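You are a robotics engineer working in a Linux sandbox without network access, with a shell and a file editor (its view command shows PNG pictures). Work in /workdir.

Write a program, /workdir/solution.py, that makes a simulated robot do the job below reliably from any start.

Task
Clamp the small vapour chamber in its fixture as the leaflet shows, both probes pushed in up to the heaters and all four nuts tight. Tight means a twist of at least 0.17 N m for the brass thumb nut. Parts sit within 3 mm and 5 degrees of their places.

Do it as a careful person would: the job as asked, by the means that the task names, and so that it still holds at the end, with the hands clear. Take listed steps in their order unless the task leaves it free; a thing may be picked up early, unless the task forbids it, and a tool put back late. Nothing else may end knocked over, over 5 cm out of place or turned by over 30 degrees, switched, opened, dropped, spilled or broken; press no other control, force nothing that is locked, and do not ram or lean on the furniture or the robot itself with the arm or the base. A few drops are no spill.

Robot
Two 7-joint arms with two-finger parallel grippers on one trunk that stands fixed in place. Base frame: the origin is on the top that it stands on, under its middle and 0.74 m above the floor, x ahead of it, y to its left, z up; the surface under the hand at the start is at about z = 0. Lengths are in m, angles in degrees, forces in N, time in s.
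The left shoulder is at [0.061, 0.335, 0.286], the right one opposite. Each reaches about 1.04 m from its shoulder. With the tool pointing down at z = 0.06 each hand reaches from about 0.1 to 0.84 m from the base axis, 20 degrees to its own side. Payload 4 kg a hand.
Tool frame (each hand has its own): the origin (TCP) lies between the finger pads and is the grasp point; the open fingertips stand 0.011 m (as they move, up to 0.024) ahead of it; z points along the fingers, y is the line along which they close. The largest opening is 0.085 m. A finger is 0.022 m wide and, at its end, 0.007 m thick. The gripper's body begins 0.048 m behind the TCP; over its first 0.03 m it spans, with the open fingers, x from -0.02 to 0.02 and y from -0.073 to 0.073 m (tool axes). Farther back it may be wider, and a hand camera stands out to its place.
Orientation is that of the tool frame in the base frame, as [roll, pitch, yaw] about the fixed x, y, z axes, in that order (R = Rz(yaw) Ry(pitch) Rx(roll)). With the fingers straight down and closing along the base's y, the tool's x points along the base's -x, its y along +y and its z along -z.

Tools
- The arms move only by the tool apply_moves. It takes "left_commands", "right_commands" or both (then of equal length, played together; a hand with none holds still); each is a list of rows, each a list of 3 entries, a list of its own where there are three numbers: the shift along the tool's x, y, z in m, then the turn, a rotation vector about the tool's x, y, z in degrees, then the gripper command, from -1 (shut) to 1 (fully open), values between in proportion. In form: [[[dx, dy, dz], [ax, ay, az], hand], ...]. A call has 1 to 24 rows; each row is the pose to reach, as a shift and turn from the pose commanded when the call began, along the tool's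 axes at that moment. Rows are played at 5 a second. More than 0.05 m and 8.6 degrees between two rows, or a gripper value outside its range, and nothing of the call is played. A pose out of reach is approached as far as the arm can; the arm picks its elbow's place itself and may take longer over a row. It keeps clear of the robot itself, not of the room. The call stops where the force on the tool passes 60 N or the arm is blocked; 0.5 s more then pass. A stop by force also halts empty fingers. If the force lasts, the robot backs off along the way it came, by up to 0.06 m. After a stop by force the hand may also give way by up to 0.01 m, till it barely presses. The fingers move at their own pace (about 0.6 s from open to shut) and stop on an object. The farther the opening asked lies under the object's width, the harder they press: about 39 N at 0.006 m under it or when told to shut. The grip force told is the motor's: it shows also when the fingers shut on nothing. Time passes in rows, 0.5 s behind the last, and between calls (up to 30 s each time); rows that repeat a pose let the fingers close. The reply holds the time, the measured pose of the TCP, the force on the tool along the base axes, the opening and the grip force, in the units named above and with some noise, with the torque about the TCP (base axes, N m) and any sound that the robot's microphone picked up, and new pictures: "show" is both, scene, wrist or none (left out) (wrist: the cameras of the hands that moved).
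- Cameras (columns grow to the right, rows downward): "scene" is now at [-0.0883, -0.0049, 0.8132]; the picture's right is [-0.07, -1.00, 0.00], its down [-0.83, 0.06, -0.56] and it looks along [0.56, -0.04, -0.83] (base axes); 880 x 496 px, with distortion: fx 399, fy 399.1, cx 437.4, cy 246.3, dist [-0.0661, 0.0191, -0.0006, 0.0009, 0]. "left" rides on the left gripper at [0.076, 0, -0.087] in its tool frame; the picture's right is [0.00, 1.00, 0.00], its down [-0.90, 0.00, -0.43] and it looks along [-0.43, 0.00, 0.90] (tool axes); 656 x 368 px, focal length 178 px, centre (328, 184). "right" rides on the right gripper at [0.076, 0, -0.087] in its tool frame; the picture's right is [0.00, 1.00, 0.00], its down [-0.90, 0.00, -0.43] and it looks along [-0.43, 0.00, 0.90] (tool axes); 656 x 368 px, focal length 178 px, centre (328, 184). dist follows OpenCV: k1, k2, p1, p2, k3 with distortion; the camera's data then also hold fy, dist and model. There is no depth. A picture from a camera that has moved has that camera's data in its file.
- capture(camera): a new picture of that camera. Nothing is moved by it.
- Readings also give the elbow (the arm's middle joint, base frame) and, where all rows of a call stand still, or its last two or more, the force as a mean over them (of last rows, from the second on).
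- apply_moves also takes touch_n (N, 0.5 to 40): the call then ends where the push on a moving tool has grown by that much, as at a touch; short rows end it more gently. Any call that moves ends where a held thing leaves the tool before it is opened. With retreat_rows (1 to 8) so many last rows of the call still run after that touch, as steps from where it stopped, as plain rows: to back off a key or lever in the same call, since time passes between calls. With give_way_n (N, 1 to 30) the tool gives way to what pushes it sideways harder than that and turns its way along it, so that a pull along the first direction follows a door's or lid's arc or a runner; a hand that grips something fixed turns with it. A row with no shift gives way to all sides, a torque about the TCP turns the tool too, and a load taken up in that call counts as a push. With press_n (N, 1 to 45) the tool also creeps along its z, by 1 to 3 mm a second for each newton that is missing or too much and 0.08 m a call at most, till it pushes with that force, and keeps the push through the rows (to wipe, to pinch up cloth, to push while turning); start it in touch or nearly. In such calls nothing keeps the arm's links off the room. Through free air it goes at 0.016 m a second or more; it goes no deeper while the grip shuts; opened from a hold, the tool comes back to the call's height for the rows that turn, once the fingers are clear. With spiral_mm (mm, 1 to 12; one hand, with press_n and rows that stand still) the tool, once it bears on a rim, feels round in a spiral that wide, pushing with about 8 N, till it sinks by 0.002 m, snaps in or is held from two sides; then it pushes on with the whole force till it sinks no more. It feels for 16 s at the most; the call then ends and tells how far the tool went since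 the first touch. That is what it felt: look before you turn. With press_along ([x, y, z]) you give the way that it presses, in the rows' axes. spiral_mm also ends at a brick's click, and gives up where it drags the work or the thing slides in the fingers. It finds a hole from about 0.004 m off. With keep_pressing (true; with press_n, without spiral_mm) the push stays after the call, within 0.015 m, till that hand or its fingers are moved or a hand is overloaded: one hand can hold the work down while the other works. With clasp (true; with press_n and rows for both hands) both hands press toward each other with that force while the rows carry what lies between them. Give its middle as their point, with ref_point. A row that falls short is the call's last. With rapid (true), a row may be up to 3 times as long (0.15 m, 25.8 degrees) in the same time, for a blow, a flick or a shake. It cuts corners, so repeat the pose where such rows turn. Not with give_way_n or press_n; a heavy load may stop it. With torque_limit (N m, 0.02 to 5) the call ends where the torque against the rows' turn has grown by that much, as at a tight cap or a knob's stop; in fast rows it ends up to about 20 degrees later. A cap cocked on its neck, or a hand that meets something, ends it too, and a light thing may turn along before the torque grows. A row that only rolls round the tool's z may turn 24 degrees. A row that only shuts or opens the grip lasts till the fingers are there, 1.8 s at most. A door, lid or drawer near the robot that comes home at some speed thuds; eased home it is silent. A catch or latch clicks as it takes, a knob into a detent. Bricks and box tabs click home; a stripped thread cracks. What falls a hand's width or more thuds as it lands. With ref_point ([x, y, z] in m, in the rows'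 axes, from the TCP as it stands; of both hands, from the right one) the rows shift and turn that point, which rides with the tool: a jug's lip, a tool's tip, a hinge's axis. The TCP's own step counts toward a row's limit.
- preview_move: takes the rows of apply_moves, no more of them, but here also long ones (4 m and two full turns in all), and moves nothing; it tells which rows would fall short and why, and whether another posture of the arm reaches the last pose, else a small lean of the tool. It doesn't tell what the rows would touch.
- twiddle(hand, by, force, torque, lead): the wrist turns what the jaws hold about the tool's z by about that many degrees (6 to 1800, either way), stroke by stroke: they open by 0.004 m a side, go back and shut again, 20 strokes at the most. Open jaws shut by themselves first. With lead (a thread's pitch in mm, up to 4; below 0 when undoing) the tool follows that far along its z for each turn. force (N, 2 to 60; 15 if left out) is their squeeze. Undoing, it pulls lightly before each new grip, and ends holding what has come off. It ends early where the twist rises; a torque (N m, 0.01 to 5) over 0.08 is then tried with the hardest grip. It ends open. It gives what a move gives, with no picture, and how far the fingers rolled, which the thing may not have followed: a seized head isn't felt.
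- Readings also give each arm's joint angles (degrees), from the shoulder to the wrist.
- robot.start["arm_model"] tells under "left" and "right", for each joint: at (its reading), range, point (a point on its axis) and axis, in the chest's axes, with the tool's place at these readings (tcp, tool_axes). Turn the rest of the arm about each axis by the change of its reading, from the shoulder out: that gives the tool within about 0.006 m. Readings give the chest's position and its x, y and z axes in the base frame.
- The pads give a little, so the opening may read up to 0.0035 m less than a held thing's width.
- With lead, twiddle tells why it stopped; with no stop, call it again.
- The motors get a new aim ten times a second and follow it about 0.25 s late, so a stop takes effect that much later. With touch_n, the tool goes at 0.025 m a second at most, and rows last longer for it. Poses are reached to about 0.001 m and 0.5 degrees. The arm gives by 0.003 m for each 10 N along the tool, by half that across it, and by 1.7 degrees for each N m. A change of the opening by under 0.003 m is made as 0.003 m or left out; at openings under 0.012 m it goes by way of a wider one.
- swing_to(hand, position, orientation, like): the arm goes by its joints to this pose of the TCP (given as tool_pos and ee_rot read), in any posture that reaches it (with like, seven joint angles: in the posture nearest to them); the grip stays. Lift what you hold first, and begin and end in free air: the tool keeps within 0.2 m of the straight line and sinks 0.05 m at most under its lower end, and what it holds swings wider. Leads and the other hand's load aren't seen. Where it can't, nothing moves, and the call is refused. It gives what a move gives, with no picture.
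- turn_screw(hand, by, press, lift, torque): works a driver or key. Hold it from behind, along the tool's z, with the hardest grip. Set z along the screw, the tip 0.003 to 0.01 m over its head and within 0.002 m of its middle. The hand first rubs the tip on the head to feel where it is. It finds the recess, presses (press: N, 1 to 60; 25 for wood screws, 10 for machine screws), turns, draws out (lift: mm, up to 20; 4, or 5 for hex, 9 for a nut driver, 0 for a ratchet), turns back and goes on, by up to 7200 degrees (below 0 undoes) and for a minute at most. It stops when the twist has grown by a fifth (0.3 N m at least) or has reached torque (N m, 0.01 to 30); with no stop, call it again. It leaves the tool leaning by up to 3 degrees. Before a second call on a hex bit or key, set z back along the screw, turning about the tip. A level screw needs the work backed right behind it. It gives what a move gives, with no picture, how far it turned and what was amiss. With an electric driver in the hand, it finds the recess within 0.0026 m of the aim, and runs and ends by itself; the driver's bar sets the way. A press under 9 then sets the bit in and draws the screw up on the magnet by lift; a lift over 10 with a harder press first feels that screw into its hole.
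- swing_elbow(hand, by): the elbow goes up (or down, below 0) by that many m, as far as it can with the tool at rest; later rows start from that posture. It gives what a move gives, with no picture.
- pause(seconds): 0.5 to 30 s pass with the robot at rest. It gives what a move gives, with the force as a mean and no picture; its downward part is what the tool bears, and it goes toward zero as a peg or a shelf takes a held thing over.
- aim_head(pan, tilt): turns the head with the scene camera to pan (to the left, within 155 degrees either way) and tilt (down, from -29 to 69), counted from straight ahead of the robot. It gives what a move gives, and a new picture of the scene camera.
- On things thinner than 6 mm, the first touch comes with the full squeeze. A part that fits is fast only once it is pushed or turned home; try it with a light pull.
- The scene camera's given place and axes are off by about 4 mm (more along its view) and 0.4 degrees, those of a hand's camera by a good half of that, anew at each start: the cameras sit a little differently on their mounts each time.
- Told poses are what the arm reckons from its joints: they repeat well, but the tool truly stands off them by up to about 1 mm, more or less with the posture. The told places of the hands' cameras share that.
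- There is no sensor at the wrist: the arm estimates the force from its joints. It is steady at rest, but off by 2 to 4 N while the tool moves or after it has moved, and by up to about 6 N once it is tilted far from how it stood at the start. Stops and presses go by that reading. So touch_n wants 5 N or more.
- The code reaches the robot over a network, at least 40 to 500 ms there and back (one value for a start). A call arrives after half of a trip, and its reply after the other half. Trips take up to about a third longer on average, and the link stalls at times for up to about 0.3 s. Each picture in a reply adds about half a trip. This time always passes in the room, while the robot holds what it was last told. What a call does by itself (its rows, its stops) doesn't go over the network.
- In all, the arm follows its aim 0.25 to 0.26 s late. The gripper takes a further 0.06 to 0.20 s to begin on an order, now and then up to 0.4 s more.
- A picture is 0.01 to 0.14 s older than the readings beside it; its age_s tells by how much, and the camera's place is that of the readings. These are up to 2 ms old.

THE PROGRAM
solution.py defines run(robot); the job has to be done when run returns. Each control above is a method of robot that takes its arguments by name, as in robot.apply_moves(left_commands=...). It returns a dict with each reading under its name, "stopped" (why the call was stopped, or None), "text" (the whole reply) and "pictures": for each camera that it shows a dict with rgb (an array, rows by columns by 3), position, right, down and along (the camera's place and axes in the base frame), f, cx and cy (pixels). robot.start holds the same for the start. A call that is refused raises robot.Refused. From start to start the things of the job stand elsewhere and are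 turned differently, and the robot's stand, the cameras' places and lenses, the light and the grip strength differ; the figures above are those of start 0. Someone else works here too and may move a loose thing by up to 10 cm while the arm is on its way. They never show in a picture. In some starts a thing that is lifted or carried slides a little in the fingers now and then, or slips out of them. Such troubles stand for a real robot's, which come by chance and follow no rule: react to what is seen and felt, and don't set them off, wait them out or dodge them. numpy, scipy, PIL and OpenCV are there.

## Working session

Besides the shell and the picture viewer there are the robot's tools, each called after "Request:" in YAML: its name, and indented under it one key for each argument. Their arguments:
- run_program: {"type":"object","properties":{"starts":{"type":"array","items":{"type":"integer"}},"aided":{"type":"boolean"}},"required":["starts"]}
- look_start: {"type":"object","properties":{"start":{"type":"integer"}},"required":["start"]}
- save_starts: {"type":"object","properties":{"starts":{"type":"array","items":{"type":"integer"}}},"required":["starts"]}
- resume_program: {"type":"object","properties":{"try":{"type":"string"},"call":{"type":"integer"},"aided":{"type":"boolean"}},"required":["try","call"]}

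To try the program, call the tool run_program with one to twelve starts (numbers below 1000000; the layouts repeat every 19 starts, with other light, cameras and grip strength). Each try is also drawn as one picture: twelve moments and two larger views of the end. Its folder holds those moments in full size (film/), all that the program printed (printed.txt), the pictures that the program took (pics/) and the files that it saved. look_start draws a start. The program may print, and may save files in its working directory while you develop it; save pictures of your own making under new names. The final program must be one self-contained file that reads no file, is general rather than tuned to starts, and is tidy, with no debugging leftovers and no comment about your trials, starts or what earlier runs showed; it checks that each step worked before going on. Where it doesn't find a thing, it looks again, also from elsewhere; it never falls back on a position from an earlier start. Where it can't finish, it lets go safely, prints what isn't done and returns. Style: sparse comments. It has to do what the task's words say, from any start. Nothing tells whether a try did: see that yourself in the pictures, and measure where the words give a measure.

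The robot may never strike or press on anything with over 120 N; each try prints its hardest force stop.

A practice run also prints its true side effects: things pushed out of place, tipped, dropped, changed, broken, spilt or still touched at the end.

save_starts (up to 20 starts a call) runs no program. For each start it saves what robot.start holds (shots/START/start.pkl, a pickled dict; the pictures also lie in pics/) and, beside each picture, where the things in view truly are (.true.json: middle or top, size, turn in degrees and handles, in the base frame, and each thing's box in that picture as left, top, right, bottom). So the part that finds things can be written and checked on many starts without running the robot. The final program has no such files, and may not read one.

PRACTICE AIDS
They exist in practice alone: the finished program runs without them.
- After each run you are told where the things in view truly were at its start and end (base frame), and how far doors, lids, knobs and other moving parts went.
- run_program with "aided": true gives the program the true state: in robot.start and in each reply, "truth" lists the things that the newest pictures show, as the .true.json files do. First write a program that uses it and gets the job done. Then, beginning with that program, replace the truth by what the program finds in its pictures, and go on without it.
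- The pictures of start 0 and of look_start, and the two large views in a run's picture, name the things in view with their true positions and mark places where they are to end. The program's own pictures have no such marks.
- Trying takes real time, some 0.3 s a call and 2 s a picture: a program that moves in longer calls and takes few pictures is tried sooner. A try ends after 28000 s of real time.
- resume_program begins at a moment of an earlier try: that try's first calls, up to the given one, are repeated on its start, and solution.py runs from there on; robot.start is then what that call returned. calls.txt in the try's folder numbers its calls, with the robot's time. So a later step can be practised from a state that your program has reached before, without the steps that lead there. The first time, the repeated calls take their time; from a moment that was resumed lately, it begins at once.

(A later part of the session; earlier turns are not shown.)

```bash
cd /workdir && ls && cat build.sh && cat src/a_geometry.py
```

```text
build.sh
core.py
ex1.py
ex2.py
ex3.py
lib0.py
pics
runs
shots
solution.py
src
start0
tmp
vw.py
#!/bin/sh
cd /workdir; cat src/[a-z]_*.py > core.py
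"""Builds the vapour chamber test stack in the order of its leaflet.

Lengths are in mm, angles in degrees, poses are 4x4 matrices in the base frame.
"""
import itertools

import cv2
import numpy as np
from numpy.linalg import inv, norm
from scipy.spatial import ConvexHull
from scipy.spatial.transform import Rotation

# ---------------------------------------------------------------- geometry

X, Y, Z = np.eye(3)
CORNERS = np.array(list(itertools.product((-1.0, 1.0), repeat=3)))


def frame(x=0.0, y=0.0, z=0.0, yaw=0.0, pitch=0.0, roll=0.0):
    pose = np.eye(4)
    pose[:3, :3] = Rotation.from_euler("xyz", [roll, pitch, yaw], degrees=True).as_matrix()
    pose[:3, 3] = x, y, z
    return pose


def moved(pose, shift=(0, 0, 0), turn=(0, 0, 0)):
    """The pose shifted, and turned about its own origin, along the outer axes."""
    out = pose.copy()
    out[:3, :3] = Rotation.from_rotvec(turn, degrees=True).as_matrix() @ pose[:3, :3]
    out[:3, 3] += shift
    return out


def at_height(pose, z):
    return moved(pose, Z * (z - pose[2, 3]))


def apply(pose, points):
    return np.asarray(points, float) @ pose[:3, :3].T + pose[:3, 3]


def turn_between(a, b):
    return Rotation.from_matrix(b[:3, :3] @ a[:3, :3].T).as_rotvec(degrees=True)


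def distance(a, b):
    return norm(a[:2, 3] - b[:2, 3])


def heading(vector):
    return np.degrees(np.arctan2(vector[1], vector[0]))


def yaw_of(pose):
    return heading(pose[:3, 1]) - 90


def tilt_of(pose):
    return np.degrees(np.arccos(min(1.0, abs(pose[2, 2]))))


def wrap(angle, period=360):
    return (angle + period / 2) % period - period / 2


def box(x, y, z):
    """A box from its ranges, as the matrix that maps the cube of side 2 onto it."""
    ranges = np.array([x, y, z], float)
    out = np.diag([*np.abs(ranges[:, 1] - ranges[:, 0]) / 2, 1])
    out[:3, 3] = ranges.mean(1)
    return out


def beam(a, b, width, depth):
    """A box from point a to point b; its width lies as nearly along x as it can."""
    along = np.subtract(b, a) / 2
    third = np.cross(along, X + 1e-6 * Y)
    third /= norm(third)
    out = np.eye(4)
    out[:3, :3] = np.c_[np.cross(third, along) / norm(along) * width / 2, along, third * depth / 2]
    out[:3, 3] = a + along
    return out


def corners(boxes):
    return np.einsum("nij,kj->nki", boxes[:, :3, :3], CORNERS) + boxes[:, None, :3, 3]


def gap(first, second):
    """A lower bound on the distance between two sets of boxes, by separating axes."""
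    ends = [b[:, :3, :3].transpose(0, 2, 1) for b in (first, second)]
    offsets = first[:, None, :3, 3] - second[None, :, :3, 3]
    spans = [np.abs(e).sum(1) for e in ends]
    rough = (np.abs(offsets) - spans[0][:, None] - spans[1][None]).max(2)
    i, j = np.nonzero(rough < 30)
    if not len(i):
        return 30.0
    a, b = ends[0][i], ends[1][j]
    axes = np.concatenate([a, b, np.cross(a[:, :, None], b[:, None]).reshape(-1, 9, 3) + 1e-6], 1)
    axes /= norm(axes, axis=2, keepdims=True)
    reach = np.abs(axes @ np.concatenate([a, b], 1).transpose(0, 2, 1)).sum(2)
    return min(30.0, (np.abs(axes @ offsets[i, j][:, :, None])[..., 0] - reach).max(1).min())


def hidden(points, eye, boxes):
    """Which of the points have a box between them and the eye."""
    if not len(boxes):
        return np.zeros(len(points), bool)
    back = inv(boxes)
    start = (back[:, :3, :3] @ eye + back[:, :3, 3])[:, :, None]
    way = back[:, :3, :3] @ (points - eye).T + 1e-9
    one, two = (-1 - start) / way, (1 - start) / way
    enter, leave = np.minimum(one, two).max(1), np.maximum(one, two).min(1)
    return ((enter < leave) & (enter < 1) & (enter > 0)).any(0)


# ---------------------------------------------------------------- models

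def outline(x, y, cut=0.0):
    return np.array([(sx * (x - a), sy * (y - b))
                     for sx, sy in ((1, 1), (-1, 1), (-1, -1), (1, -1))
                     for a, b in (((0, cut), (cut, 0))[::sx * sy] if cut else ((0, 0),))])


def circle(radius, sides=24):
    angles = np.arange(sides) * 2 * np.pi / sides
    return radius * np.c_[np.cos(angles), np.sin(angles)]


def level(points, z):
    return np.c_[points, np.full(len(points), z)]


def prism(points, low, high):
    return np.r_[level(points, low), level(points, high)]


def bevelled(x, y, z, bevel):
    return np.concatenate([CORNERS * (np.array([x, y, z]) - bevel + bevel * a) for a in (X, Y, Z)])


class Shape:
    """A convex body, further lines that show on it, and boxes for the room that it takes."""

    def __init__(self, body, boxes, lines=(), screens=(), step=1.3):
        self.body, self.boxes = body, np.array(boxes)
        self.screens = np.array(screens).reshape(-1, 4, 4)
        self.half = np.abs(body).max(0)
        hull = ConvexHull(body)
        normals = hull.equations[:, :3]
        segments = []
        for face, (vertices, others) in enumerate(zip(hull.simplices, hull.neighbors)):
            for k, other in enumerate(others):
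                if other > face and normals[face] @ normals[other] < 0.9999:
                    segments.append((*body[np.delete(vertices, k)], normals[face], normals[other], 0))
        for points, normal in lines:
            pairs = zip(points, np.roll(points, -1, 0)) if len(points) > 2 else [points]
            segments += [(a, b, normal, 0 * normal, 1) for a, b in pairs]
        rows = []
        for a, b, first, second, drawn in segments:
            count = max(1, round(norm(b - a) / step))
            rows += [np.r_[a + (b - a) * (k + 0.5) / count, (b - a) / count, first, second, drawn]
                     for k in range(count)]
        self.points, self.steps, self.first, self.second, drawn = np.split(np.array(rows), [3, 6, 9, 12], 1)
        self.drawn = drawn[:, 0] > 0

    def edges(self, eye):
        """Points on the edges that show from the eye, and the short steps along them."""
        sight = eye - self.points
        first, second = (sight * self.first).sum(1), (sight * self.second).sum(1)
        shown = np.where(self.drawn, first > 0.25 * norm(sight, axis=1), first * second < 0)
        shown &= ~hidden(self.points, eye, self.screens)
        return self.points[shown], self.steps[shown]

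    def rest_height(self, pose):
        return -(self.body @ pose[2, :3]).min()


def ring(radius, half, bore):
    lines = [(level(circle(r, n), s * half), s * Z) for s in (1, -1) for r, n in ((radius, 24), (bore, 12))]
    return Shape(prism(circle(radius), -half, half), [box((-radius, radius), (-radius, radius), (-half, half))], lines)


STUDS = [(-28, 62), (28, -62), (28, 62), (-28, -62)]
PINS = [(-28, 33), (-28, -33), (28, 33), (28, -33), (-11, 43), (-11, -43)]
POCKETS = [20, -20]
PLATE_TOP, PIN_TOP, SHOULDER_TOP, STUD_TOP = 12, 47, 45, 89
PROBE_TIP = 64
FINS = box((-38, 38), (-25, 25), (3, 29))

# Each part has its origin in the middle of its body, x along it and z up.
SHAPES = {
    "cradle": Shape(prism(outline(40, 25), -9, 9), [box((-40, 40), (-25, 25), (-9, 9))],
                    [(level(outline(10.25, 10.25) + (x, 0), 9), Z) for x in POCKETS]),
    "heater": Shape(bevelled(10, 10, 11.5, 1), [box((-10, 10), (-10, 10), (-11.5, 11.5))],
                    [(level(outline(9.5, 9.5), s * 11), s * Z) for s in (1, -1)]),
    "probe": Shape(bevelled(16, 8, 8, 1.5), [box((-16, 16), (-8, 8), (-8, 8)), box((16, PROBE_TIP), (-2, 2), (-2, 2))],
                   [(np.array([(22, y, 0), (PROBE_TIP - 1, y, 0)]), Z) for y in (1.2, -1.2)],
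                   [box((-16, 16), (-6, 6), (-6, 6))]),
    "chamber": Shape(prism(outline(40, 25, 5), -1, 1), [box((-40, 40), (-25, 25), (-2, 2)), box((40, 54), (10, 14), (-2, 2))],
                     [(level(outline(11.5, 3.7) - (0, 16), 2.2), Z)]
                     + [(np.array([(41, y, 0), (53, y, 0)]), Z) for y in (10.5, 13.5)]),
    "sink": Shape(prism(outline(75, 40), -3, 3), [box((-75, 75), (-40, 40), (-3, 3)), FINS], screens=[FINS]),
    "sleeve": ring(8, 13, 3.5),
    "nut": ring(12.2, 8.5, 3.2),
}
NEEDED = {"cradle": 1, "heater": 2, "probe": 2, "chamber": 1, "sink": 1, "sleeve": 4, "nut": 4}
SYMMETRY = {"cradle": 180, "heater": 90, "probe": 360, "chamber": 360, "sink": 180, "sleeve": 0, "nut": 0}

# The fixture has its origin on the bench amid the studs, x toward its back.
POSTS = ([box((x - 7, x + 7), (y - 7, y + 7), (PLATE_TOP, SHOULDER_TOP)) for x, y in STUDS]
         + [box((x - 3, x + 3), (y - 3, y + 3), (PLATE_TOP, STUD_TOP)) for x, y in STUDS]
         + [box((x - 2.5, x + 2.5), (y - 2.5, y + 2.5), (PLATE_TOP, PIN_TOP)) for x, y in PINS])
PLATE = Shape(np.r_[level(outline(90, 75)[:, ::-1], 10.5), level(outline(88.5, 73.5)[:, ::-1], 12)] - (23, 0, 0),
              [box((-98, 52), (-90, 90), (0, PLATE_TOP)), box((-35, -11), (-114, 114), (0, 6))] + POSTS,
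              screens=POSTS, step=2.5)

# The leaflet has its origin in the middle of its foot, x toward its back.
SHEET = np.array([(0, -210, 3), (0, 210, 3), (188, 210, 263), (188, -210, 263)], float)
LEAFLET = Shape(np.r_[SHEET, SHEET + (1, 0, -1)],
                [frame(yaw=90) @ beam((0, -5, 0), (0, -193, 260), 420, 12), box((110, 600), (-210, 210), (0, 140)),
                 box((185, 600), (-260, 260), (0, 275))], step=8)
```

```bash
cd /workdir && cat src/b_vision.py && cat tmp/det.py
```

```text
# ---------------------------------------------------------------- pictures

NO_BOXES = np.zeros((0, 4, 4))
OPPONENT = np.array([[0.25, 0.35, 0.2], [1.1, -1.1, 0.0], [0.35, 0.35, -0.7]], np.float32)
FLAT = (20, 20, 0, 0, 0, 20)


def sample(image, uv, how=cv2.INTER_LINEAR):
    """The image at points given as (rows, columns, 2)."""
    return cv2.remap(image, np.ascontiguousarray(uv, np.float32), None, how, borderMode=cv2.BORDER_REPLICATE)


class View:
    """A picture, balanced on the green mat and sorted by colour, with the pose of its camera."""

    def __init__(self, picture, screens=NO_BOXES):
        self.focal = np.array([picture["f"], picture.get("fy", picture["f"])])
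        self.centre = np.array([picture["cx"], picture["cy"]]) - 0.5
        self.told = np.eye(4)
        axes = np.c_[picture["right"], picture["down"], picture["along"]]
        self.told[:3, :3] = Rotation.from_matrix(axes).as_matrix()
        self.told[:3, 3] = np.multiply(picture["position"], 1000)
        self.pose = self.told
        self.screens = screens
        rgb = np.asarray(picture["rgb"], np.float32)
        if picture.get("dist") is not None:
            lens = np.array([[self.focal[0], 0, self.centre[0]], [0, self.focal[1], self.centre[1]], [0, 0, 1]])
            rgb = cv2.undistort(rgb, lens, np.asarray(picture["dist"], float))
        self.size = np.array(rgb.shape[1::-1])
        self.sort_colours(cv2.GaussianBlur(rgb, (0, 0), 0.6))

    def sort_colours(self, rgb):
        red, blue = (np.log((rgb[..., k] + 6) / (rgb[..., 1] + 6)) for k in (0, 2))
        green = (red < -0.12) & (red + blue < -0.25) & (blue < 0.15) & (blue > -0.6) & (rgb[..., 1] > 35)
        if green.mean() > 0.02:
            cast = np.exp([-0.31 - np.median(red[green]), 0, -0.16 - np.median(blue[green])])
            gains = cast * 120 / np.median(rgb[..., 1][green])
        else:
            gains = np.ones(3)
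        glare = rgb[..., 1] > 235
        rgb = rgb * gains.astype(np.float32)
        self.image = rgb @ OPPONENT.T
        hue, depth, value = cv2.split(cv2.cvtColor(cv2.GaussianBlur(rgb, (0, 0), 0.6), cv2.COLOR_RGB2HSV))
        hue = wrap(hue - 90) + 90
        warm = (depth > 0.17) & (depth * value > 14)
        mat = (hue > 95) & (hue < 190) & (depth > 0.085) & (depth * value > 7) & (value > 22) & ~glare
        self.value = value
        self.colours = {
            "mat": mat,
            "red": warm & (hue < 19),
            "copper": warm & (hue > 14) & (hue < 37),
            "yellow": warm & (hue > 35) & (hue < 68),
            "pale": (depth < 0.17) & (value > 60) & ~mat | glare,
            "glare": glare,
            "black": (value < 45) & ~mat & ~warm | (value < 150) & (depth < 0.3) & (hue > 200),
        }

    @property
    def eye(self):
        return self.pose[:3, 3]

    def project(self, points):
        local = (points - self.eye) @ self.pose[:3, :3]
        return local[..., :2] / np.maximum(local[..., 2:], 1) * self.focal + self.centre

    def ground(self, uv, z):
        """Where the rays of these pixels meet the level z."""
        uv = np.atleast_2d(uv)
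        rays = np.c_[(uv - self.centre) / self.focal, np.ones(len(uv))] @ self.pose[:3, :3].T
        return self.eye + rays * (z - self.eye[2]) / np.minimum(rays[:, 2:], -1e-3)

    def sees(self, points, margin=3):
        uv = self.project(points)
        within = ((uv > margin) & (uv < self.size - 1 - margin)).all(1)
        return within & ~hidden(points, self.eye, self.screens)

    def has(self, colour, points):
        uv = np.clip(np.round(self.project(points)), 0, self.size - 1).astype(int)
        return self.colours[colour][uv[..., 1], uv[..., 0]]

    def pixel(self, point):
        """The size of a pixel at that point."""
        return max(1.0, (point - self.eye) @ self.pose[:3, 2]) / self.focal[0]

    def edges(self, shape, pose):
        """The visible edge points of a shape, with their pixels, normals and lengths in the picture."""
        points, steps = shape.edges(apply(inv(pose), self.eye))
        points, steps = apply(pose, points), steps @ pose[:3, :3].T
        seen = self.sees(points)
        points, steps = points[seen], steps[seen]
        uv = self.project(points)
        along = self.project(points + steps) - uv
        length = norm(along, axis=1) + 1e-9
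        return points, uv, along[:, ::-1] * (1, -1) / length[:, None], length

    def contrast(self, uv, normals, half=0.75, how=cv2.INTER_LINEAR):
        return norm(sample(self.image, uv + half * normals, how) - sample(self.image, uv - half * normals, how), axis=-1)

    def nearest_edges(self, uv, normals, reach):
        """How far along each normal the likeliest edge lies, and how much it counts."""
        offsets = np.arange(-reach - 1, reach + 1.01, 0.25)
        strength = self.contrast(uv[:, None] + normals[:, None] * offsets[:, None], normals[:, None], 0.5, cv2.INTER_CUBIC)
        before, middle, after = strength[:, :-2], strength[:, 1:-1], strength[:, 2:]
        merit = middle * np.exp(-0.5 * (offsets[1:-1] / (0.7 * reach)) ** 2) * (middle >= before) * (middle >= after)
        rows, best = np.arange(len(uv)), merit.argmax(1)
        a, b, c = before[rows, best], middle[rows, best], after[rows, best]
        shift = offsets[1:-1][best] + 0.125 * (a - c) / np.minimum(a - 2 * b + c, -1e-6)
        return shift, np.clip((b - 4) / 12, 0, 1) * (merit[rows, best] > 0)


def edge_equations(shape, pose, view, reach):
    """Linear equations for the pose of a shape and of the camera, with errors and weights."""
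    points, uv, normals, length = view.edges(shape, pose)
    if len(points) < 4:
        return np.zeros((0, 12)), np.zeros(0), np.zeros(0)
    error, weight = view.nearest_edges(uv, normals, reach)
    slope = np.stack([((view.project(points + 0.1 * a) - uv) * normals).sum(1) * 10 for a in (X, Y, Z)], 1)
    by_shape = np.c_[slope, np.radians(np.cross(points - pose[:3, 3], slope))]
    axes = view.pose[:3, :3]
    by_camera = -np.c_[slope @ axes, np.radians(np.cross(points - view.eye, slope)) @ axes]
    return np.c_[by_shape, by_camera], error, weight * np.minimum(length, 1.5)


def fit(shape, pose, views, freedom=FLAT, reach=3.0, axes=np.eye(3), mount=None):
    """Moves a shape till its edges lie on those in the views.

    freedom tells how far off its shift and turn along the axes may be. With mount, the
    camera's offset on the hand is fitted too and returned as well.
    """
    scale = np.r_[freedom, (0,) * 6 if mount is None else (4, 4, 4, 0.25, 0.25, 0.25)]
    basis = np.eye(12)
    basis[:3, :3] = basis[3:6, 3:6] = axes
    basis = basis * scale
    total = np.zeros(12)
    for width in (reach, max(1.5, 0.6 * reach), max(1.2, 0.35 * reach), 1.2, 1.0):
        rows, error, weight = (np.concatenate(a) for a in zip(*(edge_equations(shape, pose, v, width) for v in views)))
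        rows = rows @ basis
        step = np.zeros(12)
        for _ in range(4):
            trust = 1.5 * weight / (1 + ((error - rows @ step) / (0.35 * width)) ** 2)
            step = np.linalg.solve(rows.T * trust @ rows + np.eye(12), rows.T * trust @ error - total)
        total += step
        change = basis @ step
        pose = moved(pose, change[:3], change[3:6])
        if mount is not None:
            mount = mount @ moved(np.eye(4), change[6:9], change[9:])
            for view in views:
                view.pose = view.told @ mount
    return pose if mount is None else (pose, mount)


def support(shape, pose, view):
    """The share of a shape's visible edges that the picture bears out."""
    points, uv, normals, length = view.edges(shape, pose)
    if length.sum() < 10:
        return 0.0
    error, weight = view.nearest_edges(uv, normals, 1.5)
    return float(np.average(weight * np.exp(-0.5 * (error / 0.6) ** 2), weights=length))


def best_match(shape, poses, shifts, view, half=1.0):
    """Of the poses, each tried at all the shifts, the one that lies best on the picture's edges."""
    best = (0.0, poses[0])
    for pose in poses:
        points, _, normals, length = view.edges(shape, pose)
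        if len(points) < 4:
            continue
        some = slice(None, None, 1 + len(points) // 120)
        strength = view.contrast(view.project(points[some] + shifts[:, None]), normals[some], half)
        scores = strength / (strength + 40) @ length[some] / length[some].sum()
        if scores.max() > best[0]:
            best = (scores.max(), moved(pose, shifts[scores.argmax()]))
    return best[1]


def lattice(reach, step, first=X, second=Y):
    ticks = np.arange(-round(reach / step), round(reach / step) + 1) * step
    return np.array([a * first + b * second for a in ticks for b in ticks])


# ---------------------------------------------------------------- finding things

COLOUR = {"cradle": "red", "heater": "copper", "chamber": "copper", "probe": "yellow", "nut": "yellow",
          "sleeve": "pale", "sink": "black"}
SHINY = ("heater", "chamber", "nut")
AREAS = {"cradle": (1500, 8000), "heater": (120, 1500), "chamber": (1200, 7000), "probe": (200, 1600),
         "nut": (130, 1600), "sleeve": (60, 1100), "sink": (4000, 26000)}
LYING = frame(roll=90)


class Part:
    def __init__(self, kind, pose, score=1.0, pixel=0.0):
        self.kind, self.pose, self.score, self.pixel = kind, pose, score, pixel
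        self.shape = SHAPES[kind]

    @property
    def boxes(self):
        return self.pose @ self.shape.boxes

    @property
    def spot(self):
        return self.pose[:3, 3]


def likeness(kind, pose, view):
    """How well edges and colours in the view agree with such a part in that pose, from 0 to 1."""
    shape = SHAPES[kind]
    hull = cv2.convexHull(view.project(apply(pose, shape.body)).astype(np.float32))[:, 0]
    low = np.clip(hull.min(0) - 9, 0, view.size).astype(int)
    high = np.clip(hull.max(0) + 10, 0, view.size).astype(int)
    if (high - low).min() < 12:
        return 0.0
    mask = cv2.fillConvexPoly(np.zeros((high - low)[::-1], np.uint8), np.round((hull - low) * 16).astype(np.int32), 1, shift=4)
    away = cv2.distanceTransform(1 - mask, cv2.DIST_L2, 3)
    inside, around = cv2.erode(mask, None) > 0, (away > 1.5) & (away < 5)
    if not inside.any() or not around.any():
        return 0.0
    window = {name: a[low[1]:high[1], low[0]:high[0]] for name, a in view.colours.items()}
    own = window[COLOUR[kind]] | (kind in SHINY) & window["glare"]
    foreign = window["mat"] | (kind == "sleeve") & (window["yellow"] | window["copper"])
    filled = min(1.0, own[inside].mean() / 0.55) * (1 - foreign[inside].mean())
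    apart = (1 - 0.8 * own[around].mean()) * min(1.0, 0.4 + 1.2 * window["mat"][around].mean())
    return float(np.sqrt(support(shape, pose, view)) * filled * apart * marks(kind, pose, view))


def marks(kind, pose, view):
    """Tells parts of a like colour apart by the bore, which only nuts and sleeves have."""
    if kind not in ("nut", "sleeve", "probe", "heater") or tilt_of(pose) > 45:
        return 1.0
    top = pose[:3, 3] + Z * SHAPES[kind].half[2]
    spots = top + level(np.r_[[(0, 0)], circle(5.8, 8)], 0)
    light = sample(view.value, view.project(spots)[None])[0]
    bore = np.clip((1 - light[0] / (np.median(light[1:]) + 1)) / 0.25, 0, 1)
    return 0.6 + 0.4 * bore if kind in ("nut", "sleeve") else 1 - 0.5 * bore


def stances(kind, yaws):
    """The ways in which a part may rest on the bench, in groups of like poses."""
    turns = np.arange(0, 180, 12.0)
    if kind in ("sleeve", "nut"):
        return [[frame()], [frame(yaw=a) @ LYING for a in turns]]
    if kind == "heater":
        return [[frame(yaw=a / 2) for a in turns]]
    ends = (0, 180) if SYMMETRY[kind] == 360 else (0,)
    groups = [[frame(yaw=a + end) for a in yaws] for end in ends]
    if kind == "chamber":
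        groups += [[frame(yaw=a + end, roll=roll) for a in yaws] for end in ends for roll in (-20, 20)]
    return groups


def recognise(kind, spot, yaw, view, floor=0.0):
    """The best reading of a patch at that spot as a part of this kind."""
    shape = SHAPES[kind]
    pixel = view.pixel(spot)
    size = shape.half.max()
    shifts = lattice(max(4.0, 2 * pixel, 0.2 * size), max(0.9 * pixel, 0.035 * size))
    best = None
    for group in stances(kind, yaw + np.arange(-12, 13, 4.0)):
        poses = [moved(p, (spot[0], spot[1], floor + shape.rest_height(p))) for p in group]
        pose = fit(shape, best_match(shape, poses, shifts, view), [view], reach=2)
        score = likeness(kind, pose, view) * (1 if tilt_of(pose) < 1 else 0.9)
        if best is None or score > best.score:
            best = Part(kind, pose, score, pixel)
    return best


def patches(view, colour):
    mask = view.colours[colour].astype(np.uint8)
    if colour in ("pale", "black"):
        mask = cv2.morphologyEx(mask, cv2.MORPH_OPEN, np.ones((2, 2) if colour == "pale" else (3, 3), np.uint8))
    if colour != "pale":
        mask = cv2.morphologyEx(mask, cv2.MORPH_CLOSE, np.ones((3, 3), np.uint8))
    contours, _ = cv2.findContours(mask, cv2.RETR_LIST, cv2.CHAIN_APPROX_NONE)
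    return [c[:, 0].astype(float) for c in contours if len(c) >= 8 and cv2.contourArea(c, True) < 0]


def detect(view, wanted, kinds=tuple(NEEDED)):
    """The parts that a view shows on the bench where wanted(spot) holds."""
    found = []
    for colour in ("red", "copper", "yellow", "pale", "black", "glare"):
        likely = [k for k in kinds if COLOUR[k] == colour or colour == "glare" and k in SHINY + ("sleeve",)]
        for contour in patches(view, colour) if likely else ():
            for kind in likely:
                height = SHAPES[kind].half[2] * (1.6 if colour == "glare" or kind == "sink" else 1.2)
                rim = view.ground(contour, height)[:, :2].astype(np.float32)
                middle, sides, angle = cv2.minAreaRect(rim)
                spot = np.r_[middle, height]
                area = cv2.contourArea(cv2.convexHull(rim))
                if AREAS[kind][0] < area < AREAS[kind][1] and wanted(spot) and view.sees(spot[None])[0]:
                    found.append(recognise(kind, spot, angle + 90 * (sides[0] < sides[1]), view))
    parts = []
    for part in sorted(found, key=lambda p: -p.score):
        if part.score > 0.3 and all(gap(part.boxes[:1], other.boxes[:1]) > -6 for other in parts):
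            parts.append(part)
    return parts


def find_fixture(view):
    """The fixture's pose and how sure it is: a grey oblong on green, with posts toward its back."""
    step = 4
    xs, ys = np.arange(-100, 1100, step), np.arange(-750, 750, step)
    points = np.stack([*np.meshgrid(xs, ys, indexing="ij"), np.full((len(xs), len(ys)), PLATE_TOP)], -1)
    seen = view.sees(points.reshape(-1, 3)).reshape(points.shape[:2])
    grey, mat = ((view.has(c, points) & seen).astype(np.float32) for c in ("pale", "mat"))
    cells = np.stack(np.meshgrid(*[np.arange(-38, 39) * step] * 2, indexing="ij"), -1)
    best = (0.0, frame())
    for yaw in range(0, 180, 4):
        outside = (np.abs(cells @ frame(yaw=yaw)[:2, :2]) - (75, 90)).max(2)
        face, border = ((outside < -2) & (outside > -22)).astype(np.float32), ((outside > 5) & (outside < 20)).astype(np.float32)
        scores = cv2.filter2D(grey, -1, face / face.sum()) * cv2.filter2D(mat, -1, border / border.sum())
        i, j = np.unravel_index(scores.argmax(), scores.shape)
        if scores[i, j] > best[0]:
            best = (scores[i, j], frame(xs[i], ys[j], 0, yaw))
    shafts = np.array([(x, y, z) for x, y in STUDS + PINS for z in range(16, 44, 4)], float)

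    def posts_seen(pose):
        uv = view.project(apply(pose, shafts))[None]
        return sum(np.minimum(view.contrast(uv, n, 1.5), 40).mean() for n in np.eye(2))

    poses = [fit(PLATE, best[1] @ frame(yaw=end) @ frame(23), [view], reach=4) for end in (0, 180)]
    pose = max(poses, key=posts_seen)
    return pose, float(best[0]) * support(PLATE, pose, view)


def find_leaflet(view, fixture):
    """The pose of the leaflet behind the fixture, and how sure it is: a pale sheet on green."""
    up, across = (SHEET[3] - SHEET[0]) / norm(SHEET[3] - SHEET[0]), np.linspace(-190, 190, 12)

    def border(margin):
        foot = [SHEET[0] * Z + y * Y - margin * up for y in across]
        return np.array(foot + [SHEET[0] * Z + s * (210 + margin) * Y + t * up for s in (1, -1) for t in range(20, 200, 25)])

    inner, outer = np.r_[border(-4), border(-12)], np.r_[border(6), border(16)]
    shifts = (lattice(150, 6) + 190 * X) @ fixture[:3, :3].T
    best = (0.0, fixture @ frame(120))
    for yaw in range(-24, 25, 2):
        pose = fixture @ frame(yaw=yaw)
        scores = (view.has("pale", apply(pose, inner) + shifts[:, None]).mean(1)
                  * view.has("mat", apply(pose, outer) + shifts[:, None]).mean(1))
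        if scores.max() > best[0]:
            best = (scores.max(), moved(pose, shifts[scores.argmax()]))
    return fit(LEAFLET, best[1], [view], reach=2), float(best[0])
import sys; sys.path.insert(0,'/workdir')
from core import *
import pickle,json,time
np.set_printoptions(precision=1,suppress=True,linewidth=200)
def truth(i):
    T={}
    for c in 'scene','left','right':
        for t in json.load(open(f'/workdir/shots/{i}/pics/000_{c}.true.json'))['things']: T[(t['name'],tuple(t['centre']))]=t
    out=[]
    for t in T.values():
        n=t['name'].split()[-1]; P=frame(*np.array(t['centre'])*1e3,t['yaw'])
        if n=='probe': P=P@frame(yaw=90,y=-24)
        if n=='chamber': P=P@frame(-7)
        out.append((n,P,t))
    return out
if __name__=='__main__':
  for i in map(int,sys.argv[1:]):
    d=pickle.load(open(f'/workdir/shots/{i}/start.pkl','rb')); t0=time.time()
    v=View(d['pictures']['scene']); F,s=find_fixture(v); L,ls=find_leaflet(v,F); t1=time.time()
    T=truth(i); lt=[P for n,P,t in T if n=='leaflet'][0]@frame(0,-96.5,-133,yaw=90)
    v.screens=np.r_[L@LEAFLET.boxes[:1],F@PLATE.boxes[:2]]
    parts=detect(v,lambda p:norm(p[:2])<1100 and apply(inv(L),p)[0]<220)
    line=f'{i} F {F[:2,3]} {yaw_of(F):.1f} {s:.2f} L {(inv(F)@L)[:2,3]} err {(inv(lt)@L)[:2,3]} {yaw_of(inv(lt)@L):.0f} {ls:.2f} t {t1-t0:.1f} {time.time()-t1:.1f}'
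    used=set(); lo=1
    for n,P,t in T:
        if n=='leaflet': continue
        m=[p for p in parts if p.kind==n and distance(p.pose,P)<15]
        if not m: line+=f' MISS {n}{P[:2,3]}'; continue
        used.add(id(m[0])); lo=min(lo,m[0].score)
        if SYMMETRY[n] and abs(wrap(yaw_of(m[0].pose)-yaw_of(P),SYMMETRY[n]))>12: line+=f' yaw:{n}'
        if abs(tilt_of(m[0].pose)-t['tilt'])>10: line+=f' tilt:{n}'
    line+=f' lo {lo:.2f}'+''.join(f' FP {p.kind}{p.spot[:2]}{p.score:.2f}' for p in parts if id(p) not in used)
    print(line,flush=True)
```

```bash
cd /workdir && cat lib0.py ex3.py vw.py
```

```text
import numpy as np, cv2, pickle
from scipy.spatial.transform import Rotation as Rot
def rz(a): return Rot.from_euler('z',a,degrees=True).as_matrix()
def rx(a): return Rot.from_euler('x',a,degrees=True).as_matrix()
def ry(a): return Rot.from_euler('y',a,degrees=True).as_matrix()
DOWN=np.diag([-1.,1,-1])
class Bot:
    def __init__(s,robot):
        s.r=robot; s.last=robot.start; s.grip={'left':1.,'right':1.}; s.n=0
    def pose(s,h):
        return np.array(s.last[h+'_tool_pos']),Rot.from_euler('xyz',s.last[h+'_ee_rot'],degrees=True).as_matrix()
    def move(s,h,p,R=None,grip=None,step=0.045,hold=1,**kw):
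        p0,R0=s.pose(h)
        if R is None: R=R0
        if grip is not None: s.grip[h]=grip
        d=R0.T@(np.array(p)-p0); rv=np.degrees(Rot.from_matrix(R0.T@R).as_rotvec())
        n=int(max(1,np.ceil(np.linalg.norm(d)/step),np.ceil(np.linalg.norm(rv)/8)))
        if n+hold>24:
            s.move(h,(p0+p)/2,R0@Rot.from_rotvec(np.radians(rv/2)).as_matrix(),grip,step,0,**kw)
            return s.move(h,p,R,grip,step,hold,**kw)
        rows=[[list(map(float,d*i/n)),list(map(float,rv*i/n)),s.grip[h]] for i in list(range(1,n+1))+[n]*hold]
        s.last=s.r.apply_moves(**{h+'_commands':rows},**kw)
        if s.last['stopped']: print('STOP',s.last['stopped'])
        return s.last
    def shot(s,h,name):
        r=s.r.capture(camera=h)
        pic=r['pictures'][h]
        pickle.dump((pic,s.pose(h) if h!='scene' else None),open(name+'.pkl','wb'))
        return pic
SH={'left':np.array([0.061,0.335,0.286]),'right':np.array([0.061,-0.335,0.286])}
def goto(b,h,p,yaw,pitch=0,hold=2):
    p0,R0=b.pose(h); p=np.array(p,float)
    y0=np.degrees(np.arctan2(-R0[0,1],R0[1,1])); t0=np.degrees(np.arctan2(-(rz(-y0)@R0)[0,2]*-1,-(rz(-y0)@R0)[2,2]))
    az=lambda q:np.degrees(np.arctan2(q[1]-SH[h][1],q[0]-SH[h][0]))
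    j7=b.last[h+'_joint angles'][6]; rel0=180-j7 if h=='left' else 180+j7
    rel1=rel0+(yaw-y0)-(az(p)-az(p0)); y1=yaw+(rel1%360-rel1)
    n=int(max(1,np.ceil(np.linalg.norm(p-p0)/.045),np.ceil(np.hypot(y1-y0,pitch-t0)/8)))
    P=[(p0+(p-p0)*i/n,rz(y0+(y1-y0)*i/n)@ry(-(t0+(pitch-t0)*i/n))@DOWN) for i in list(range(1,n+1))+[n]*hold]
    for k in range(0,len(P),20):
        p0,R0=b.pose(h)
        rows=[[list(map(float,R0.T@(q-p0))),list(map(float,np.degrees(Rot.from_matrix(R0.T@R).as_rotvec()))),b.grip[h]] for q,R in P[k:k+20]]
        b.last=b.r.apply_moves(**{h+'_commands':rows})
        if b.last['stopped']: print('STOP',b.last['stopped'])
    q,R=b.pose(h); print(h,yaw,pitch,((q-p)*1e3).round(1),np.degrees(Rot.from_matrix(R@P[-1][1].T).as_rotvec()).round(2),b.last[h+'_joint angles'],b.last[h+'_force'])
def run(robot):
    b=Bot(robot); cam=np.array([0.076,0,-0.087])
    r=robot.preview_move(right_commands=[[[0,0,.1],[0,0,0],1],[[-.5,0,.2],[0,0,0],1],[[0,0,.1],[0,0,90],1]]); print({k:v for k,v in r.items() if k!='text'}); print(r['text'][:900])
    r=robot.preview_move(right_commands=[[[0,0,.1],[0,0,0],1],[[0,0,.1],[0,0,-90],1]]); print(r['stopped'],r['text'][:300])
    C=np.array([0.345,0.011,0])
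    for h,park in (('right',[0.36,-0.4,0.25]),('left',[0.36,0.4,0.25])):
        k=0
        for yaw,pitch,back,z in [(0,0,0.02,.21),(0,0,0.02,.30),(0,0,0.1,.21),(0,25,0.12,.20),(90,0,0.02,.21),(90,0,0.09,.21),(90,0,.02,.30),(180,0,0.02,.21),(180,0,.08,.21),(-90,0,0.02,.21),(-90,0,.09,.21),(-90,20,.1,.21)]:
            R=rz(yaw)@ry(-pitch)@DOWN; pc=C+rz(yaw)@[-back,0,z]
            goto(b,h,pc-R@cam,yaw,pitch); b.shot(h,f'{h}{k}'); k+=1
        goto(b,h,[park[0],park[1]*.4,.25],-90)
        goto(b,h,park,-90)
    h='right'
    goto(b,h,[0.3,-0.22,0.1],-90)
    for i in range(3): goto(b,h,[0.3,-0.22,0.1],-90,hold=1)
    for d in (.0005,.001,.0015,.001,.0005,0): goto(b,h,[0.3+d,-0.22,0.1],-90,hold=1)
    for z in (.08,.06,.05): goto(b,h,[0.3,-0.22,z],-90,hold=1)
    for g in (1,0.3,-.5):
        b.move(h,[0.3,-0.22,0.035],grip=g,hold=4)
        r=b.move(h,[0.3,-0.22,0.0],step=.003,touch_n=6); print(g,r[h+'_gripper_width'],r[h+'_tool_pos'],r[h+'_force'])
        r=robot.pause(seconds=.5); b.last=r; print(r[h+'_tool_pos'],r[h+'_force'])
    b.move(h,[0.3,-0.22,0.1])
import cv2,numpy as np,pickle
from scipy.spatial.transform import Rotation as Rot
np.set_printoptions(precision=4,suppress=True,linewidth=200)
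def load(run,n): return pickle.load(open(f'runs/{run}/{n}.pkl','rb'))
def proj(pic,P):
    d=np.atleast_2d(P)-pic['position']; z=d@pic['along']
    return np.c_[pic['cx']+pic['f']*(d@pic['right'])/z,pic['cy']+pic['f']*(d@pic['down'])/z]
def ray(pic,u,v): return pic['along']+pic['right']*(u-pic['cx'])/pic['f']+pic['down']*(v-pic['cy'])/pic['f']
def grid(ims,n):
    h=max(i.shape[0] for i in ims); w=max(i.shape[1] for i in ims)
    ims=[np.pad(i,((0,h-i.shape[0]),(0,w-i.shape[1]),(0,0))) for i in ims]
    while len(ims)%n: ims.append(ims[0]*0)
    return np.vstack([np.hstack(ims[k:k+n]) for k in range(0,len(ims),n)])
def crop(pic,P,r=60,s=3,flip=True,gain=1.0):
    u,v=proj(pic,P)[0]
    c=cv2.getRectSubPix(np.ascontiguousarray(pic['rgb'][...,::-1]),(2*r,2*r),(round(u)-.5,round(v)-.5))
    c=cv2.convertScaleAbs(cv2.resize(c,None,fx=s,fy=s,interpolation=cv2.INTER_CUBIC),alpha=gain)
    return np.ascontiguousarray(c[::-1,::-1]) if flip else c
def rect(pic,c,yaw,z,rx,ry,res=0.0002,gamma=1.,step=0.01):
    X,Y=np.meshgrid(np.arange(-rx,rx,res),np.arange(ry,-ry,-res))
    a=np.radians(yaw); P=np.c_[c[0]+np.cos(a)*X.ravel()-np.sin(a)*Y.ravel(),c[1]+np.sin(a)*X.ravel()+np.cos(a)*Y.ravel(),np.full(X.size,z)]
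    uv=proj(pic,P).astype(np.float32)-.5
    im=cv2.remap(np.ascontiguousarray(pic['rgb'][...,::-1]),uv[:,0].reshape(X.shape),uv[:,1].reshape(X.shape),cv2.INTER_CUBIC)
    im=(255*(im/255.)**gamma).astype(np.uint8)
    for x in np.arange(-0.2,0.2,step):
        for y in np.arange(-0.2,0.2,step): cv2.circle(im,(round((x+rx)/res),round((ry-y)/res)),2 if abs(x)+abs(y)<1e-6 else 1,(255,255,0),-1)
    return im
```

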